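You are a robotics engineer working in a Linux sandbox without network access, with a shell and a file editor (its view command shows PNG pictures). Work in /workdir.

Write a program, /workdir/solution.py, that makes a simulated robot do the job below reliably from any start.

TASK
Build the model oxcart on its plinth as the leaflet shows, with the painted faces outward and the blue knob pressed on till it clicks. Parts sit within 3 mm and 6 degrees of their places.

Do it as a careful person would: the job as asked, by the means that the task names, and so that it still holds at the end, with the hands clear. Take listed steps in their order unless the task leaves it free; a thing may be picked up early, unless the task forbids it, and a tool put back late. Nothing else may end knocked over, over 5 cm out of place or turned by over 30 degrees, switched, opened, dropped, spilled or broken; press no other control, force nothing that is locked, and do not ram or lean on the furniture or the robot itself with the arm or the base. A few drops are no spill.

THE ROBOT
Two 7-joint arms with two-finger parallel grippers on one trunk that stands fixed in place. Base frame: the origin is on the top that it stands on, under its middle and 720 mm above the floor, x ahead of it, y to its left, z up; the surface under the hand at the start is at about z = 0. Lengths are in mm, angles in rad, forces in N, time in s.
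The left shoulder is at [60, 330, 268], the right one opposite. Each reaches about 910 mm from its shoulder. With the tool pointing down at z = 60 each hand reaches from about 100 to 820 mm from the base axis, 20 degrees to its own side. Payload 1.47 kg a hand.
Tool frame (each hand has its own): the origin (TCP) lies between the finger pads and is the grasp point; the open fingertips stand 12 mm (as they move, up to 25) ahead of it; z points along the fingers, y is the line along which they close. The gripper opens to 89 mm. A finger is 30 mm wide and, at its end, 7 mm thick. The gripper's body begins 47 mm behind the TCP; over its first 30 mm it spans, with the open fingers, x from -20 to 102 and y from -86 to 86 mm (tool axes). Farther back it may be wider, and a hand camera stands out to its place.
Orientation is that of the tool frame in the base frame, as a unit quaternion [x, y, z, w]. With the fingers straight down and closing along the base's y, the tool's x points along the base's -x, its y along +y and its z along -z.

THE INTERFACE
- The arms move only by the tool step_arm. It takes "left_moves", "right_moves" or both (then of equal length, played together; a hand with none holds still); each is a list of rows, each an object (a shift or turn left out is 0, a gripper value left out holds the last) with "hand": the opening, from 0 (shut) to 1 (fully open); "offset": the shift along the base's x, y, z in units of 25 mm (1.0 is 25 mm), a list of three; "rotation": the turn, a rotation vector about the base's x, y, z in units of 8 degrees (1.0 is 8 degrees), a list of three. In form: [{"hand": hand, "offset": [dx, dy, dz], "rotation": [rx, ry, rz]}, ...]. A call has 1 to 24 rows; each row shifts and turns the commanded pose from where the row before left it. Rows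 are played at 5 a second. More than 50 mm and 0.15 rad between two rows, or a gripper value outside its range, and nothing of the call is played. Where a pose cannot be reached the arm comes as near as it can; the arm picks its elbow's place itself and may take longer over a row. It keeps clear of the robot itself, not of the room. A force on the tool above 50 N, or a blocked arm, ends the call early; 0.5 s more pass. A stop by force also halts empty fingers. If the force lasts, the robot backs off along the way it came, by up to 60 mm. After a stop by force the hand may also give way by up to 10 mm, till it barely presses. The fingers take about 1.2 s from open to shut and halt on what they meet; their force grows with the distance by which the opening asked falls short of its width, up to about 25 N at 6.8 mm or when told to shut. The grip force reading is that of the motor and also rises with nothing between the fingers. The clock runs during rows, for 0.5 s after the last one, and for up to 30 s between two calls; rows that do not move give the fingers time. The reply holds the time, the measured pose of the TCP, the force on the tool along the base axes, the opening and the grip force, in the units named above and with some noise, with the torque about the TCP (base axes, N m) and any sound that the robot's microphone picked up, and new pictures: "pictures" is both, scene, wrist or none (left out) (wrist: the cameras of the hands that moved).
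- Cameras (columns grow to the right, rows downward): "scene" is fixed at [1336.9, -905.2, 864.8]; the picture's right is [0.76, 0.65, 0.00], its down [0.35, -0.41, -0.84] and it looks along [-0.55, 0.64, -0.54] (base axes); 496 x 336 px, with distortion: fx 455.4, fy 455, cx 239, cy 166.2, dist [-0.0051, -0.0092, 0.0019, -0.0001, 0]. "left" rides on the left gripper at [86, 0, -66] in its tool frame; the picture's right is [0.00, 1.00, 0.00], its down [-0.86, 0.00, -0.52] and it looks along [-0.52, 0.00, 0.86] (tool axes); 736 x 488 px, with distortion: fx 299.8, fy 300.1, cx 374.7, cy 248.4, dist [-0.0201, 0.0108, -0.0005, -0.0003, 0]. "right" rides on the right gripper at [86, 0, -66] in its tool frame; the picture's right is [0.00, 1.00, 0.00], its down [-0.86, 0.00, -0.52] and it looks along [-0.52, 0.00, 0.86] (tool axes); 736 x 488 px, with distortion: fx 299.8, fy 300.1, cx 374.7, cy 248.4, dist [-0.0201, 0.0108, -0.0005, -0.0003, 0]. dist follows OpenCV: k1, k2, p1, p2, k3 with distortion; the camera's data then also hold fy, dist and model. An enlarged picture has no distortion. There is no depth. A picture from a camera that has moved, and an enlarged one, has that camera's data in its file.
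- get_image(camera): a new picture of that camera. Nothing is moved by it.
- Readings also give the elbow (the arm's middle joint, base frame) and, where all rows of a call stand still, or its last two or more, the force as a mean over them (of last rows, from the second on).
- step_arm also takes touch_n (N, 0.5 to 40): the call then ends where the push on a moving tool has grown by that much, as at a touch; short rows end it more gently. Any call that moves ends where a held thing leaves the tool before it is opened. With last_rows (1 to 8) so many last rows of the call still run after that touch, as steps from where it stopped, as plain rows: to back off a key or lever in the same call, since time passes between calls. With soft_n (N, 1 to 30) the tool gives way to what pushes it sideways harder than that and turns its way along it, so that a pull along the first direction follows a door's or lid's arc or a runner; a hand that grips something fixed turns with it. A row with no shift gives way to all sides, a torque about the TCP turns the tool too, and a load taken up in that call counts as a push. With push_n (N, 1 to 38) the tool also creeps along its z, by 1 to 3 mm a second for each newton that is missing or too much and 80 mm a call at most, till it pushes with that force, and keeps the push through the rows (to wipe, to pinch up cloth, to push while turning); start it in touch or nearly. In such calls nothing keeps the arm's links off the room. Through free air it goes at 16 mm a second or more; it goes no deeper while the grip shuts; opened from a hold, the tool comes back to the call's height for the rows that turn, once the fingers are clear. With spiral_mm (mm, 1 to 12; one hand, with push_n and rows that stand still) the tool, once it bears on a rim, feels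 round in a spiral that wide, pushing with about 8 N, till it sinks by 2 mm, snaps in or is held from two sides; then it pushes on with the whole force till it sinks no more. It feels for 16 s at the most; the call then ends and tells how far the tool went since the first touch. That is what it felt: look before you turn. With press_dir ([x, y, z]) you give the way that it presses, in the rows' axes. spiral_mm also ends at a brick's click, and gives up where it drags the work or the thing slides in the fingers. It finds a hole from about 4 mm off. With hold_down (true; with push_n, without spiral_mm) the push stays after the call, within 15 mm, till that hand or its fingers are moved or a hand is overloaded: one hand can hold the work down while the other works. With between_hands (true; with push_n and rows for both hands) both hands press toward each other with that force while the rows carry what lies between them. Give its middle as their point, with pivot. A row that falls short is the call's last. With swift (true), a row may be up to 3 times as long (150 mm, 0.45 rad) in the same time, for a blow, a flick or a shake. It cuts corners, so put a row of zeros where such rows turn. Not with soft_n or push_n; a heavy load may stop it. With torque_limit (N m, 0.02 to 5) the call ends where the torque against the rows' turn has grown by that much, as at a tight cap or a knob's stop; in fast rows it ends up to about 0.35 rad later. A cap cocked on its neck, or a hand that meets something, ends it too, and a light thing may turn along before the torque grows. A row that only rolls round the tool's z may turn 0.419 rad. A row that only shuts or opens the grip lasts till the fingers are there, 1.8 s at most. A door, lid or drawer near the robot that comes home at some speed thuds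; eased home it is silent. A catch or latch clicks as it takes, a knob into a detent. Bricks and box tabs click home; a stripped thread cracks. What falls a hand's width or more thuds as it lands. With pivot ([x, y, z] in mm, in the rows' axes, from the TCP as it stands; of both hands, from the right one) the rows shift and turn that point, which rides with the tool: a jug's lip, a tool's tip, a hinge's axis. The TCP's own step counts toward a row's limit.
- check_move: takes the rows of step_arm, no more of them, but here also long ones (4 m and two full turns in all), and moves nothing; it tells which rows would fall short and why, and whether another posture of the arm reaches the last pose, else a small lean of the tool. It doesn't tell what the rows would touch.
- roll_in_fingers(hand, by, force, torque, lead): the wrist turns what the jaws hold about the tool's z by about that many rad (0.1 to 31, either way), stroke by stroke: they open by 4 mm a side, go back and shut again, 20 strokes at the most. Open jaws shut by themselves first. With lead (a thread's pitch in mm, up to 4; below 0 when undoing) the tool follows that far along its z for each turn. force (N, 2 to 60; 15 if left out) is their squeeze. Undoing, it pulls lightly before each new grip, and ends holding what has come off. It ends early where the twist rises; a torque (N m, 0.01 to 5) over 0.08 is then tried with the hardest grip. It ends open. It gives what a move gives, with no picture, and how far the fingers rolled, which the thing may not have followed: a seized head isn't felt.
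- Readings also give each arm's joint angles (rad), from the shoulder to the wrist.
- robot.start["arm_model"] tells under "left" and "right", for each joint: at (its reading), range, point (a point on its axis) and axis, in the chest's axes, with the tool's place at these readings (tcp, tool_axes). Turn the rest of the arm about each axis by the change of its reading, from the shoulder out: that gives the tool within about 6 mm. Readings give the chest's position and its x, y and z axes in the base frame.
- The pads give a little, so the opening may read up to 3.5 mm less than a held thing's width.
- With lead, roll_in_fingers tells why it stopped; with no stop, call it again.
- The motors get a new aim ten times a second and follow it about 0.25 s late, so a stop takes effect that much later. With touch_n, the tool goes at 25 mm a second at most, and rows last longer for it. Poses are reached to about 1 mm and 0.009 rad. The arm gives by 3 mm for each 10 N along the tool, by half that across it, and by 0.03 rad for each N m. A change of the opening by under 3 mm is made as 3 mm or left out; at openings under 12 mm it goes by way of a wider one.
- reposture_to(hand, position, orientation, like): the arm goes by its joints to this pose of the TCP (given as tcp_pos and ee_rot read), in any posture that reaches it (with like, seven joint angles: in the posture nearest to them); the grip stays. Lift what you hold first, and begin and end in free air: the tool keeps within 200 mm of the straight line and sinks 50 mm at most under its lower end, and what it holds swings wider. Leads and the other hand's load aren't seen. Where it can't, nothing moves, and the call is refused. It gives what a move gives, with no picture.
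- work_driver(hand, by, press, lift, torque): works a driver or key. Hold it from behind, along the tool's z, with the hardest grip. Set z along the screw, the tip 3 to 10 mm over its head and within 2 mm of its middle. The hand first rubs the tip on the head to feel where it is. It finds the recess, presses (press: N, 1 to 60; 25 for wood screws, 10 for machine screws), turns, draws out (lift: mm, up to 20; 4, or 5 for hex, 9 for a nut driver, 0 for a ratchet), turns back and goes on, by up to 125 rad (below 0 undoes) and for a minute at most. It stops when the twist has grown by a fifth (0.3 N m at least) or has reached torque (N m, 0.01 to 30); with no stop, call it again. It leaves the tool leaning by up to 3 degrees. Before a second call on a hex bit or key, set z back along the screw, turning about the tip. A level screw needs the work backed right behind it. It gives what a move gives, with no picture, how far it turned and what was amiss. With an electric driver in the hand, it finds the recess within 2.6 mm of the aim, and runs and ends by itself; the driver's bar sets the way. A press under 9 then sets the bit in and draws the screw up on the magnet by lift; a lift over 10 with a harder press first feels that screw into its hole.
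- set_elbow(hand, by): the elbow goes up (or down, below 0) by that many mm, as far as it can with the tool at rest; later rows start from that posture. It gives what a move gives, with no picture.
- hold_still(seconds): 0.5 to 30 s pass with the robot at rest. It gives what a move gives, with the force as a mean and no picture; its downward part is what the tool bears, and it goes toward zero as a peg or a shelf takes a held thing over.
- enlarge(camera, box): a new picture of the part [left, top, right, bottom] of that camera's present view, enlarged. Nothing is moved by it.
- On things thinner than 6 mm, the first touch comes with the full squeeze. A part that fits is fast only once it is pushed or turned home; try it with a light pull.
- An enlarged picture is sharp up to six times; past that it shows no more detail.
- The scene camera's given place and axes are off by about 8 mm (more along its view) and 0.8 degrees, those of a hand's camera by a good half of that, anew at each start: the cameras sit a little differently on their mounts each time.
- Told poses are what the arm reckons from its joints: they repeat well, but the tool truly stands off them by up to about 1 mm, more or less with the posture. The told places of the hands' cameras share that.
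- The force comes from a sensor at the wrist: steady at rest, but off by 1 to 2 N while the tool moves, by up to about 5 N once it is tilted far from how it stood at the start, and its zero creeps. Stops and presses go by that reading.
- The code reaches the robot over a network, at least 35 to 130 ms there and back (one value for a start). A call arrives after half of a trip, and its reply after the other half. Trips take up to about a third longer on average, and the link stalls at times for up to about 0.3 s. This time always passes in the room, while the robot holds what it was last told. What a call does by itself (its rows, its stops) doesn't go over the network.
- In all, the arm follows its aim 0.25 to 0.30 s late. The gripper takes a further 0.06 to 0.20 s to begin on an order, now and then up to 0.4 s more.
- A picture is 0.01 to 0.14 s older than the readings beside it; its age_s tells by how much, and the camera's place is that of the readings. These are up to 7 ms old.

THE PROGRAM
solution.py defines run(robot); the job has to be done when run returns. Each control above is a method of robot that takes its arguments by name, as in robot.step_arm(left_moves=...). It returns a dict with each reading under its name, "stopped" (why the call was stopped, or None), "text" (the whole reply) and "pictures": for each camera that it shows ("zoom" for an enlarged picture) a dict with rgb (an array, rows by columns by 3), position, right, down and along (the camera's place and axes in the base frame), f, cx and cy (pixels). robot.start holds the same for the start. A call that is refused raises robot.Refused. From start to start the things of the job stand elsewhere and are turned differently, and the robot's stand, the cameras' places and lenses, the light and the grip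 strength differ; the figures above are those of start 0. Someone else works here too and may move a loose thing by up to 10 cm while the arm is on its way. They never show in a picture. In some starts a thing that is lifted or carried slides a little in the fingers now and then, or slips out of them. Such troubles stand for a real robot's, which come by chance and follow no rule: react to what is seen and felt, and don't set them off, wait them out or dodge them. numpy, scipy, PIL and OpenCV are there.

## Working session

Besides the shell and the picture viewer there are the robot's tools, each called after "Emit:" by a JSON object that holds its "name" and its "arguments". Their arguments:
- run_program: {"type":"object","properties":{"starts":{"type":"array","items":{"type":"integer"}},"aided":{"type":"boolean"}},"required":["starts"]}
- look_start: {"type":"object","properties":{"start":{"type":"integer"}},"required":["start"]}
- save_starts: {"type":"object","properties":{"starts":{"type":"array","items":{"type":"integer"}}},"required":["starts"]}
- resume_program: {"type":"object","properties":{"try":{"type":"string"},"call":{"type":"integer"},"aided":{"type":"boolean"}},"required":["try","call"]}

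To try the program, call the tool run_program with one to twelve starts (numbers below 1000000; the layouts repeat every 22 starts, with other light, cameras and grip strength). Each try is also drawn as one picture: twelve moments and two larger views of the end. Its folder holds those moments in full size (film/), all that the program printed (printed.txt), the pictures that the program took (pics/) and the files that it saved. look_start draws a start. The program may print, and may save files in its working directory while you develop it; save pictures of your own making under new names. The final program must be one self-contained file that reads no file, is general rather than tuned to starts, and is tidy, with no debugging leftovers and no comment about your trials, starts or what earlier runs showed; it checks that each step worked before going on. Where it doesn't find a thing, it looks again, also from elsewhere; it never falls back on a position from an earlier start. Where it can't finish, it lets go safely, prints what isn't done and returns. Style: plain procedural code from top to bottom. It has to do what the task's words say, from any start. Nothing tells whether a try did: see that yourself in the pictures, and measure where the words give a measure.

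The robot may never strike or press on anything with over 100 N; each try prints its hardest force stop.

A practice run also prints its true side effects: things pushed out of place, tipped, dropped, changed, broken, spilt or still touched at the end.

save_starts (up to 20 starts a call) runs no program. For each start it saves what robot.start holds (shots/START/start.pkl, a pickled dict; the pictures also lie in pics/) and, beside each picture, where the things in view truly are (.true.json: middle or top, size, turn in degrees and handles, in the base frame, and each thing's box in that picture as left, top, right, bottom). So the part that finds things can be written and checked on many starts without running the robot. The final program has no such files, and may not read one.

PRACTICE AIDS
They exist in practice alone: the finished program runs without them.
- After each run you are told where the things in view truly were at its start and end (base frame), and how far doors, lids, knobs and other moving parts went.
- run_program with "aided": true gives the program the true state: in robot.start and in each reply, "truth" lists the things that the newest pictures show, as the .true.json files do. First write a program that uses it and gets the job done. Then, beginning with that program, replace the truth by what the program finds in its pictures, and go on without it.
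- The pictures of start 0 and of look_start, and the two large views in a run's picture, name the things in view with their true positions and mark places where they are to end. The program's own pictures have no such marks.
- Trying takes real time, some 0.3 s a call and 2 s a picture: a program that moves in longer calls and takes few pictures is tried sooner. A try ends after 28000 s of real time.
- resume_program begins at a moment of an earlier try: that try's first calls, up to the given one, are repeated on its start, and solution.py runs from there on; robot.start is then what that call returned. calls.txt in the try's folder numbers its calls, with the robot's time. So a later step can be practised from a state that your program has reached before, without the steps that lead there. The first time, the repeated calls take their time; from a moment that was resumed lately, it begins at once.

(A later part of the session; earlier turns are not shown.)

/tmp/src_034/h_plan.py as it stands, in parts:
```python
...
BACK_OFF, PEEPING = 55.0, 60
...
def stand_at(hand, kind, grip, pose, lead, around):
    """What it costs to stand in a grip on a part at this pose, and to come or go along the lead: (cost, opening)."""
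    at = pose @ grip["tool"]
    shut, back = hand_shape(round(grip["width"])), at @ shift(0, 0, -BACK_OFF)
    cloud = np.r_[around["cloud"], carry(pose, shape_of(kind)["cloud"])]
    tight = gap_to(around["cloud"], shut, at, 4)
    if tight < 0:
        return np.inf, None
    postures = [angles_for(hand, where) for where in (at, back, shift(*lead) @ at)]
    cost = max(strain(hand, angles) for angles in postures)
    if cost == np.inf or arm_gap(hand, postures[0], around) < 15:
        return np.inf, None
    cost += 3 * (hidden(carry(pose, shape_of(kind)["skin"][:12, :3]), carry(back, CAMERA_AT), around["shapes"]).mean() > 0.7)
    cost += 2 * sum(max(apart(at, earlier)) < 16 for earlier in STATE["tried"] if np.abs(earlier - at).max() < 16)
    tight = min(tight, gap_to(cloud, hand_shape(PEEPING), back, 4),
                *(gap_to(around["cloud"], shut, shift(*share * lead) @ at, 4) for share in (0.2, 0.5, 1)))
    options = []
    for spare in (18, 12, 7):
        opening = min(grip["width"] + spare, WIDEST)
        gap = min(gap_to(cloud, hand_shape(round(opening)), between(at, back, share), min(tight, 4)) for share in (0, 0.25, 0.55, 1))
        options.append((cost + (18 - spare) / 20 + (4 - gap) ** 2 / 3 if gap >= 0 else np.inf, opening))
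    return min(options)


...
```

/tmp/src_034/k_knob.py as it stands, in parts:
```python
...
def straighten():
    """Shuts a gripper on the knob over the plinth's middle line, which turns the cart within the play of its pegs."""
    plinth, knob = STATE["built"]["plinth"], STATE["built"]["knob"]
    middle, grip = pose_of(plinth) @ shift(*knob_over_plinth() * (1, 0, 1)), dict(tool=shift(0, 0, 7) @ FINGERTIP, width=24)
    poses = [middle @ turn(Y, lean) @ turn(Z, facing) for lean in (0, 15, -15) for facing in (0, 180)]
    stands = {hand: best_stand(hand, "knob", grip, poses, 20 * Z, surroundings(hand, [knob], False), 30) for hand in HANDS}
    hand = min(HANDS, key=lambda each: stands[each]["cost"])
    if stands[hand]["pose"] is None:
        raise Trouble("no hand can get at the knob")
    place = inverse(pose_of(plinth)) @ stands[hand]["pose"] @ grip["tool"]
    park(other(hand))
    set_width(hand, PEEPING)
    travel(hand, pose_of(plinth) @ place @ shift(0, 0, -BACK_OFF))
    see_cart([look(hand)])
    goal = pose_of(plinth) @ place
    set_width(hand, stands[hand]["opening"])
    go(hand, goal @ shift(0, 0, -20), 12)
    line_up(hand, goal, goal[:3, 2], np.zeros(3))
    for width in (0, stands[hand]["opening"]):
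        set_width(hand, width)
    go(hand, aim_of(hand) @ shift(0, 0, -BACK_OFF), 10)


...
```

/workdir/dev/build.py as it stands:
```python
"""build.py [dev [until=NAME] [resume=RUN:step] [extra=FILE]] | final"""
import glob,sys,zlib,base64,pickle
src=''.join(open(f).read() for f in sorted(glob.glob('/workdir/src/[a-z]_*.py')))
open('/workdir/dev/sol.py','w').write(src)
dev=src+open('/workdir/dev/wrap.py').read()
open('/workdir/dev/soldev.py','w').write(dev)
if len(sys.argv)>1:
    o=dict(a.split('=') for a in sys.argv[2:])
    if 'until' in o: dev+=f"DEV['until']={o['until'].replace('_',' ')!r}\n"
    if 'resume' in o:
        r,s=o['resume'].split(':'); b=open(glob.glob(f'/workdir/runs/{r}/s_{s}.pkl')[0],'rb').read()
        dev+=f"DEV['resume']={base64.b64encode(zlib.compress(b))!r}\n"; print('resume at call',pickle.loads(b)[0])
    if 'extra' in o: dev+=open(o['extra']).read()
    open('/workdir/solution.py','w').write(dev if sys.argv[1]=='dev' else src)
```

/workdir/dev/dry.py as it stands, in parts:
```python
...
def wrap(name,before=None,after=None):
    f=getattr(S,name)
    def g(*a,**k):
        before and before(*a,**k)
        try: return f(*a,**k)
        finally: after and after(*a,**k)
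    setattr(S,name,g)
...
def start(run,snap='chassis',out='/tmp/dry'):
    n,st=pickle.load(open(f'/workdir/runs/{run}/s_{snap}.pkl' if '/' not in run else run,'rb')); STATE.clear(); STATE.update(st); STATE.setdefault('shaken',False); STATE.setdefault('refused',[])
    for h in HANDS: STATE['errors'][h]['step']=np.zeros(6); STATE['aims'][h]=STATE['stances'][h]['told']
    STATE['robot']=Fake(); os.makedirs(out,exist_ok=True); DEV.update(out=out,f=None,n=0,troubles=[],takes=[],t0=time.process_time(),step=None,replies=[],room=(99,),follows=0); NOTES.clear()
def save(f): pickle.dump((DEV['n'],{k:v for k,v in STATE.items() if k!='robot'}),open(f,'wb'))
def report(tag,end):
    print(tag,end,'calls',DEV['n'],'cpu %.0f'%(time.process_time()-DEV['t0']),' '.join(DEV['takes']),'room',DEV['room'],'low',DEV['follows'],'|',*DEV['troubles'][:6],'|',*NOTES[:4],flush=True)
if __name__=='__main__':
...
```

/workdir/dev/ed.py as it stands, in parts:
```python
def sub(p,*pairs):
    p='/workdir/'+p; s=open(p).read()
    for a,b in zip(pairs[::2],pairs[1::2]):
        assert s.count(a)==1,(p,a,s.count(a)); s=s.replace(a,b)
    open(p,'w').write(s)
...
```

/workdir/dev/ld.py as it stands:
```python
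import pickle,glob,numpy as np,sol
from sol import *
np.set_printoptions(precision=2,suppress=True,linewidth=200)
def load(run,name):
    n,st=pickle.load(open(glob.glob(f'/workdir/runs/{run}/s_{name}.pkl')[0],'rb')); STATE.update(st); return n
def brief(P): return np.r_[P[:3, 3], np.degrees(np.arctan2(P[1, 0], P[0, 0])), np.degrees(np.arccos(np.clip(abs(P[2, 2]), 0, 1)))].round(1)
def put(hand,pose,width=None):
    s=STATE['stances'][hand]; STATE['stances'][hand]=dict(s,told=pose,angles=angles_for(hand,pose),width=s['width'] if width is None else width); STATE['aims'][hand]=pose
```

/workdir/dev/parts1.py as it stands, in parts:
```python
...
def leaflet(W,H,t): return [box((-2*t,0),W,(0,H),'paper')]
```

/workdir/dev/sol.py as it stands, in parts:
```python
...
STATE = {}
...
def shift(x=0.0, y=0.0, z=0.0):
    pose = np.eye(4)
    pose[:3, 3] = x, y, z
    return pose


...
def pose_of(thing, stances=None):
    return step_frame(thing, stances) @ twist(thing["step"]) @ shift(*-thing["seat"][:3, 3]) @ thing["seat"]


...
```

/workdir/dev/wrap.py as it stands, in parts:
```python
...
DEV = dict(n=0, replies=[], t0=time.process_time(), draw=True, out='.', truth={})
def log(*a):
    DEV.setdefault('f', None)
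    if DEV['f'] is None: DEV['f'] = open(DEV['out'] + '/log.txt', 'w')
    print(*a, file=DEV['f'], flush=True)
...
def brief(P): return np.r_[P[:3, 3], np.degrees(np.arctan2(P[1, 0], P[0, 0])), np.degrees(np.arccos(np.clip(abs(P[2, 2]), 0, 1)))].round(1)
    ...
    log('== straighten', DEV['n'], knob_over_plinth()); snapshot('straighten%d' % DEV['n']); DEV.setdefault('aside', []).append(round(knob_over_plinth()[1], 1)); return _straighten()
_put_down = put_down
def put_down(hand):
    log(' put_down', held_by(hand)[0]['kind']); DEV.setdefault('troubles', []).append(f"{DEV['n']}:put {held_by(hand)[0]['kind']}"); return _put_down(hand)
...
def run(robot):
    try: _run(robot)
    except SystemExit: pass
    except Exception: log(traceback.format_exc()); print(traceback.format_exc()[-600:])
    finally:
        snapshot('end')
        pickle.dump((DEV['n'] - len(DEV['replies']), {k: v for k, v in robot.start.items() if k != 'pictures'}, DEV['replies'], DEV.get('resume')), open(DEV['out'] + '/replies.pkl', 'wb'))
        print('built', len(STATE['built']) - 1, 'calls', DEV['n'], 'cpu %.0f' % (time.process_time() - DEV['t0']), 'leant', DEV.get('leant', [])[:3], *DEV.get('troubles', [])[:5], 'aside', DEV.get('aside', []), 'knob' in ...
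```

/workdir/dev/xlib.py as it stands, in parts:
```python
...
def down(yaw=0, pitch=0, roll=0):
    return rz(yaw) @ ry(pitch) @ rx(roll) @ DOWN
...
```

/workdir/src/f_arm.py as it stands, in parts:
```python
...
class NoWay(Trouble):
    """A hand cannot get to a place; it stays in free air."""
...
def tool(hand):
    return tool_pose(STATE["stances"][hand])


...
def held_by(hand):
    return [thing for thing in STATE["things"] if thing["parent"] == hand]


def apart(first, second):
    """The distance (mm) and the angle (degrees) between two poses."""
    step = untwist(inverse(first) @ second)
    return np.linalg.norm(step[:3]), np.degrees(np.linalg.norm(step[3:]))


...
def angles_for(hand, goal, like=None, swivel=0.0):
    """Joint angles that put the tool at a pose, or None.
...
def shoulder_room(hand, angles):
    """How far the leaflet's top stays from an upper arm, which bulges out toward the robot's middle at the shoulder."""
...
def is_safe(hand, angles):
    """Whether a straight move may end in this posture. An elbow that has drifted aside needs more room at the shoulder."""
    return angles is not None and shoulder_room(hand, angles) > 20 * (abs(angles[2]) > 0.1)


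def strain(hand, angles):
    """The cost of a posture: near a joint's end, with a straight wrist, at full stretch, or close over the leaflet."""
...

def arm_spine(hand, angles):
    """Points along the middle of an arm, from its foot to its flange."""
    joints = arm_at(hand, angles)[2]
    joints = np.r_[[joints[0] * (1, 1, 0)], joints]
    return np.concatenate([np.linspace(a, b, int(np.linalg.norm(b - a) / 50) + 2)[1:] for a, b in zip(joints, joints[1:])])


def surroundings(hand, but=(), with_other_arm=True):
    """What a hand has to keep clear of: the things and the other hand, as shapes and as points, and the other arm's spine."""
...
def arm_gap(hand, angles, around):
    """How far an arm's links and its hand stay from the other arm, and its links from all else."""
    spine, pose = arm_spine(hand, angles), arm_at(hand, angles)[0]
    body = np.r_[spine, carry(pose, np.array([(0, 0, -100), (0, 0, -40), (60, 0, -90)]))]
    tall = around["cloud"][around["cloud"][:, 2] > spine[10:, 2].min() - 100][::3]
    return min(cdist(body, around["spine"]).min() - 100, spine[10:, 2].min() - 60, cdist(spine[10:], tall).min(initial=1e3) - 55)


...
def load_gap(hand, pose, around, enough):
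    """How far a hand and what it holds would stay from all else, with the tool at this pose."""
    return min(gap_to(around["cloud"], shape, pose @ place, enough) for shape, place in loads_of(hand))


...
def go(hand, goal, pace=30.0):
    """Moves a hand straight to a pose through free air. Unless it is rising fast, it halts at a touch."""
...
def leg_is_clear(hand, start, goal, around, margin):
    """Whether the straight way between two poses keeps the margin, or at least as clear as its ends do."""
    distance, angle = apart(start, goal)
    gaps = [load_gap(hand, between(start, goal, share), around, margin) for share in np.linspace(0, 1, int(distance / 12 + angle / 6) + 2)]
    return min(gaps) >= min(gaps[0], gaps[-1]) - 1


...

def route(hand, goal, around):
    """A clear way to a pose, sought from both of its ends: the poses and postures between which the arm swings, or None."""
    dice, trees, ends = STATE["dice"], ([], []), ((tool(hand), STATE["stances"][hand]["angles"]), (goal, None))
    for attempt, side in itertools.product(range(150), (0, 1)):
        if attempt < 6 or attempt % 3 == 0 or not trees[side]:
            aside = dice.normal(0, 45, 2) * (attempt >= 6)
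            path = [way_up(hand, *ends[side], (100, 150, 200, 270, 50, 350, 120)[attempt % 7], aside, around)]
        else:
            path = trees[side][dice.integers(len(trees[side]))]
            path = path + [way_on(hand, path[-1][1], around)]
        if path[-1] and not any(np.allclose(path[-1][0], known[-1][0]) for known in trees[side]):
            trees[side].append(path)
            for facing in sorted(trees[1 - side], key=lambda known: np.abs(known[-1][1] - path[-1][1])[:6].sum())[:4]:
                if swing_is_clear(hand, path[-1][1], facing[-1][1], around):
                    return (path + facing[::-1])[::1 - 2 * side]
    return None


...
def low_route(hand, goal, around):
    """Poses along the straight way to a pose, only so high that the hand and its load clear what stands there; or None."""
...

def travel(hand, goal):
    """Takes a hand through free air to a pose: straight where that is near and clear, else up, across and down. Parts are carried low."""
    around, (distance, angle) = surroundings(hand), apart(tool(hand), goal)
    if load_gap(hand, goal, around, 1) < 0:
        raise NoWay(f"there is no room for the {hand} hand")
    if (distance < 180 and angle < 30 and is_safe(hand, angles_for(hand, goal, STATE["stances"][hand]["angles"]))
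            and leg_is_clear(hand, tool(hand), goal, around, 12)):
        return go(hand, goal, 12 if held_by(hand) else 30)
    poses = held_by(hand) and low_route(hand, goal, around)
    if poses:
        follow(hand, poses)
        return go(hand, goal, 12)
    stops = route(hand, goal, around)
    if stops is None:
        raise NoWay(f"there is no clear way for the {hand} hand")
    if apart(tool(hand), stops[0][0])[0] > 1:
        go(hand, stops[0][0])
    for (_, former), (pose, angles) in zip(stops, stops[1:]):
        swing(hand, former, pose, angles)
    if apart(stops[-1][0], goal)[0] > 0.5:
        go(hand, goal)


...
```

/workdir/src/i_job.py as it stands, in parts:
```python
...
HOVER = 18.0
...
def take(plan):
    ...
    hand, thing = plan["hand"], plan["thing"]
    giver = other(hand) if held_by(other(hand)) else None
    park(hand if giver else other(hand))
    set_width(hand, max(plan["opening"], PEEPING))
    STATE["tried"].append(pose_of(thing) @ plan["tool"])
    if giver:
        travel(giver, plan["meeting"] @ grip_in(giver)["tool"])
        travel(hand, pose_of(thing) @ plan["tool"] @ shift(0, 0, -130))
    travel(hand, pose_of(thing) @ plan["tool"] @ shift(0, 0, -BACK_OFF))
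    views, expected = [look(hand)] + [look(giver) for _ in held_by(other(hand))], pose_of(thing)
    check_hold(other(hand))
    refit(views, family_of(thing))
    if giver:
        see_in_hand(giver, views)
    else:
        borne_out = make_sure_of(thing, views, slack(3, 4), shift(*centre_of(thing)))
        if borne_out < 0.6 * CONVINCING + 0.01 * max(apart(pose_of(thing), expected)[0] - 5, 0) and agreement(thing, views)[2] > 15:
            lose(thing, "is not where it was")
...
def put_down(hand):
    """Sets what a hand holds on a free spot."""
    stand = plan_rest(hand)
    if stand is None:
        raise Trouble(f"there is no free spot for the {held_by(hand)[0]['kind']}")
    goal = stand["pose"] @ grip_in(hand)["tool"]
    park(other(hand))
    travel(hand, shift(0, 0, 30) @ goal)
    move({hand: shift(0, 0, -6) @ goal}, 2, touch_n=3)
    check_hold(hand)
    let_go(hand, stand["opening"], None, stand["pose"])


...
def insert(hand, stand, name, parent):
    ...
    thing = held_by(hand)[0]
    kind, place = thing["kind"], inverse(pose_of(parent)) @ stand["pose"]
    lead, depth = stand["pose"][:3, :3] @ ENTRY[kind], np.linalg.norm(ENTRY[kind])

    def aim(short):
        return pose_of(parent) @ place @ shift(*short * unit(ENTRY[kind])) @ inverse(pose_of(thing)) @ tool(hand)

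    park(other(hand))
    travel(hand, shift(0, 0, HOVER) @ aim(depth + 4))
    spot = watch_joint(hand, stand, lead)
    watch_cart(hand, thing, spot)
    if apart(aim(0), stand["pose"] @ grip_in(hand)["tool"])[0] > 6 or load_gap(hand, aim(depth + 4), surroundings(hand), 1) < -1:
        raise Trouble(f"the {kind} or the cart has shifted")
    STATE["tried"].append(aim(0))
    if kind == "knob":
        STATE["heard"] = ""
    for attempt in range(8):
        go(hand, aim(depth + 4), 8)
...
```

```bash
cd /workdir/dev; cat > /tmp/e.py <<'EOF'
from ed import *
sub('src/f_arm.py',
'''def arm_spine(hand, angles):
''','''def working_posture(hand, pose):
    """Joint angles for work at a pose, or None. The elbow is up, unless it has to be swung aside for the shoulder to clear the leaflet."""
    upright = angles_for(hand, pose)
    if upright is None or shoulder_room(hand, upright) > 0:
        return upright
    postures = [upright] + [angles_for(hand, pose, None, swivel) for swivel in (-0.3, 0.3, -0.6, 0.6)]
    return min(postures, key=lambda angles: np.inf if angles is None else strain(hand, angles) + 2 * abs(angles[2]))


def arm_spine(hand, angles):
''',
'''def route(hand, goal, around):
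    """A clear way to a pose, sought from both of its ends: the poses and postures between which the arm swings, or None."""
    dice, trees, ends = STATE["dice"], ([], []), ((tool(hand), STATE["stances"][hand]["angles"]), (goal, None))
''','''def route(hand, goal, swivel, around):
    """A clear way to a pose, sought from both of its ends: the poses and postures between which the arm swings, or None."""
    dice, trees = STATE["dice"], ([], [])
    ends = (tool(hand), STATE["stances"][hand]["angles"]), (goal, angles_for(hand, goal, None, swivel) if swivel else None)
''',
'''def travel(hand, goal):
    """Takes a hand through free air to a pose: straight where that is near and clear, else up, across and down. Parts are carried low."""
    around, (distance, angle) = surroundings(hand), apart(tool(hand), goal)
    if load_gap(hand, goal, around, 1) < 0:
        raise NoWay(f"there is no room for the {hand} hand")
    if (distance < 180 and angle < 30 and is_safe(hand, angles_for(hand, goal, STATE["stances"][hand]["angles"]))
            and leg_is_clear(hand, tool(hand), goal, around, 12)):
        return go(hand, goal, 12 if held_by(hand) else 30)
    poses = held_by(hand) and low_route(hand, goal, around)
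''','''def travel(hand, goal, work=None):
    """Takes a hand through free air to a pose: straight where that is near and clear, else up, across and down.

    Parts are carried low. The arm arrives in a posture that suits the pose at which it is then to work.
    """
    around, (distance, angle) = surroundings(hand), apart(tool(hand), goal)
    if load_gap(hand, goal, around, 1) < 0:
        raise NoWay(f"there is no room for the {hand} hand")
    posture = None if work is None else working_posture(hand, work)
    swivel = 0 if posture is None else posture[2]
    if (not swivel and distance < 180 and angle < 30 and is_safe(hand, angles_for(hand, goal, STATE["stances"][hand]["angles"]))
            and leg_is_clear(hand, tool(hand), goal, around, 12)):
        return go(hand, goal, 12 if held_by(hand) else 30)
    poses = not swivel and held_by(hand) and low_route(hand, goal, around)
''',
'''    stops = route(hand, goal, around)
''','''    stops = route(hand, goal, swivel, around)
''')
sub('src/h_plan.py',
'''    if tight < 0:
        return np.inf, None
    postures = [angles_for(hand, where) for where in (at, back, shift(*lead) @ at)]
    cost = max(strain(hand, angles) for angles in postures)
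    if cost == np.inf or arm_gap(hand, postures[0], around) < 15:
        return np.inf, None
''','''    posture = None if tight < 0 else working_posture(hand, at)
    if posture is None:
        return np.inf, None
    postures = [posture] + [angles_for(hand, where, None, posture[2]) for where in (back, shift(*lead) @ at)]
    cost = max(strain(hand, angles) for angles in postures) + 2 * abs(posture[2])
    if cost == np.inf or arm_gap(hand, posture, around) < 15:
        return np.inf, None
''')
sub('src/i_job.py',
'''    travel(hand, pose_of(thing) @ plan["tool"] @ shift(0, 0, -BACK_OFF))
''','''    travel(hand, pose_of(thing) @ plan["tool"] @ shift(0, 0, -BACK_OFF), pose_of(thing) @ plan["tool"])
''',
'''    travel(hand, shift(0, 0, 30) @ goal)
''','''    travel(hand, shift(0, 0, 30) @ goal, goal)
''',
'''    travel(hand, shift(0, 0, HOVER) @ aim(depth + 4))
''','''    travel(hand, shift(0, 0, HOVER) @ aim(depth + 4), aim(0))
''')
sub('src/k_knob.py',
'''    travel(hand, pose_of(plinth) @ place @ shift(0, 0, -BACK_OFF))
''','''    travel(hand, pose_of(plinth) @ place @ shift(0, 0, -BACK_OFF), pose_of(plinth) @ place)
''')
sub('dev/wrap.py','''_put_down = put_down
''','''_route = route
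def route(hand, goal, swivel, around):
    r = _route(hand, goal, swivel, around)
    if swivel: log(' swivel', hand, swivel, brief(goal), r is not None); DEV.setdefault('swivels', []).append(f"{DEV['n']}{hand[0]}{swivel}{'' if r else '!'}")
    return r
_put_down = put_down
''',''''aside', DEV.get('aside', []),''',''''swivels', *DEV.get('swivels', []), 'aside', *DEV.get('aside', []), '>',''')
sub('dev/dry.py',"room=(99,),follows=0)","room=(99,),follows=0,swivels=[])","'low',DEV['follows'],","'low',DEV['follows'],'sw',*DEV['swivels'],")
EOF
PYTHONPATH=. python /tmp/e.py && python build.py && ./py lint.py; (timeout 500 ./py dry.py 034_start92 034_start88 > /tmp/a.txt 2>&1 & timeout 500 ./py dry.py 032_start70 034_start89 034_start94 > /tmp/b.txt 2>&1; wait); cat /tmp/a.txt /tmp/b.txt
```

```text
[True, True] True
unused ['run'] []
034_start92 OK calls 450 cpu 138 chas:r0 whee:r0 whee:r0 pin:r2 pin:r2 side:l2 side:l2 gate:l0 gate:l1 sack:l1 sack:l1 bar:l4 bar:l4 yoke:l2 knob:r1 room (-1, 'l', 'rear gate', 251) low 7 sw 274l-0.3 299l-0.3 369l-0.3 | |
034_start88 OK calls 469 cpu 95 chas:r0 whee:r0 whee:r0 pin:l2 pin:r2 bar:l1 side:l2 side:l2 gate:l0 gate:l0 sack:l0 sack:l0 bar:l2 bar:l2 yoke:l1 knob:r2 room (2, 'r', 'right pin', 112) low 16 sw 417r-0.3 | 144:put bar |
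032_start70 OK calls 452 cpu 117 chas:r0 whee:r0 whee:r0 pin:r2 pin:r2 side:l2 side:l2 gate:l0 gate:l0 sack:l0 sack:l0 bar:l4 bar:l4 yoke:l2 knob:r1 room (2, 'l', 'yoke', 366) low 7 sw | |
034_start89 OK calls 435 cpu 125 chas:r0 whee:r0 whee:r0 pin:r2 pin:r2 side:l2 side:l2 gate:l0 gate:l0 sack:l0 sack:l1 bar:l3 bar:l3 yoke:l2 knob:r4 room (5, 'r', 'floor', 139) low 11 sw | |
034_start94 OK calls 456 cpu 100 chas:r0 whee:r0 whee:r0 pin:r2 pin:r2 bar:l1 side:l2 side:l2 gate:l0 gate:l0 sack:l0 sack:l0 bar:l2 bar:l3 yoke:l2 knob:r1 room (3, 'r', 'left pin', 84) low 14 sw | 139:put bar |
```

```bash
cd /workdir/dev; python build.py final; ./py lint.py; wc -l /workdir/solution.py; head -40 /workdir/solution.py; grep -n "open(\|pickle\|import " /workdir/solution.py
```

```text
[True, True] True
unused ['run'] []
2344 /workdir/solution.py
"""Builds the model oxcart on its plinth, in the order of the leaflet.

Lengths are in mm and poses are 4 x 4 matrices in the base frame. Every part is described by a few
convex solids. The same description serves to find the part in the hand cameras' pictures, to
measure how it lies in the fingers, and to keep the hands clear of it.
"""
import functools
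import itertools

import cv2
import numpy as np
from scipy.spatial import ConvexHull
from scipy.spatial.distance import cdist
from scipy.spatial.transform import Rotation

X, Y, Z = np.eye(3)
HANDS = ("left", "right")
PAINTS = ["unseen", "mark", "red", "blue", "yellow", "green", "wood", "brass", "black", "paper", "dark", "tray", "table", "room"]
STATE = {}


# ---------------------------------------------------------------- poses

def shift(x=0.0, y=0.0, z=0.0):
    pose = np.eye(4)
    pose[:3, 3] = x, y, z
    return pose


def twist(step):
    """The pose of a shift (first three numbers) and a rotation vector (last three)."""
    pose = shift(*step[:3])
    pose[:3, :3] = cv2.Rodrigues(np.array(step[3:], float))[0]
    return pose


def untwist(pose):
    return np.r_[pose[:3, 3], Rotation.from_matrix(pose[:3, :3]).as_rotvec()]


7:import functools
8:import itertools
10:import cv2
11:import numpy as np
12:from scipy.spatial import ConvexHull
13:from scipy.spatial.distance import cdist
14:from scipy.spatial.transform import Rotation
```

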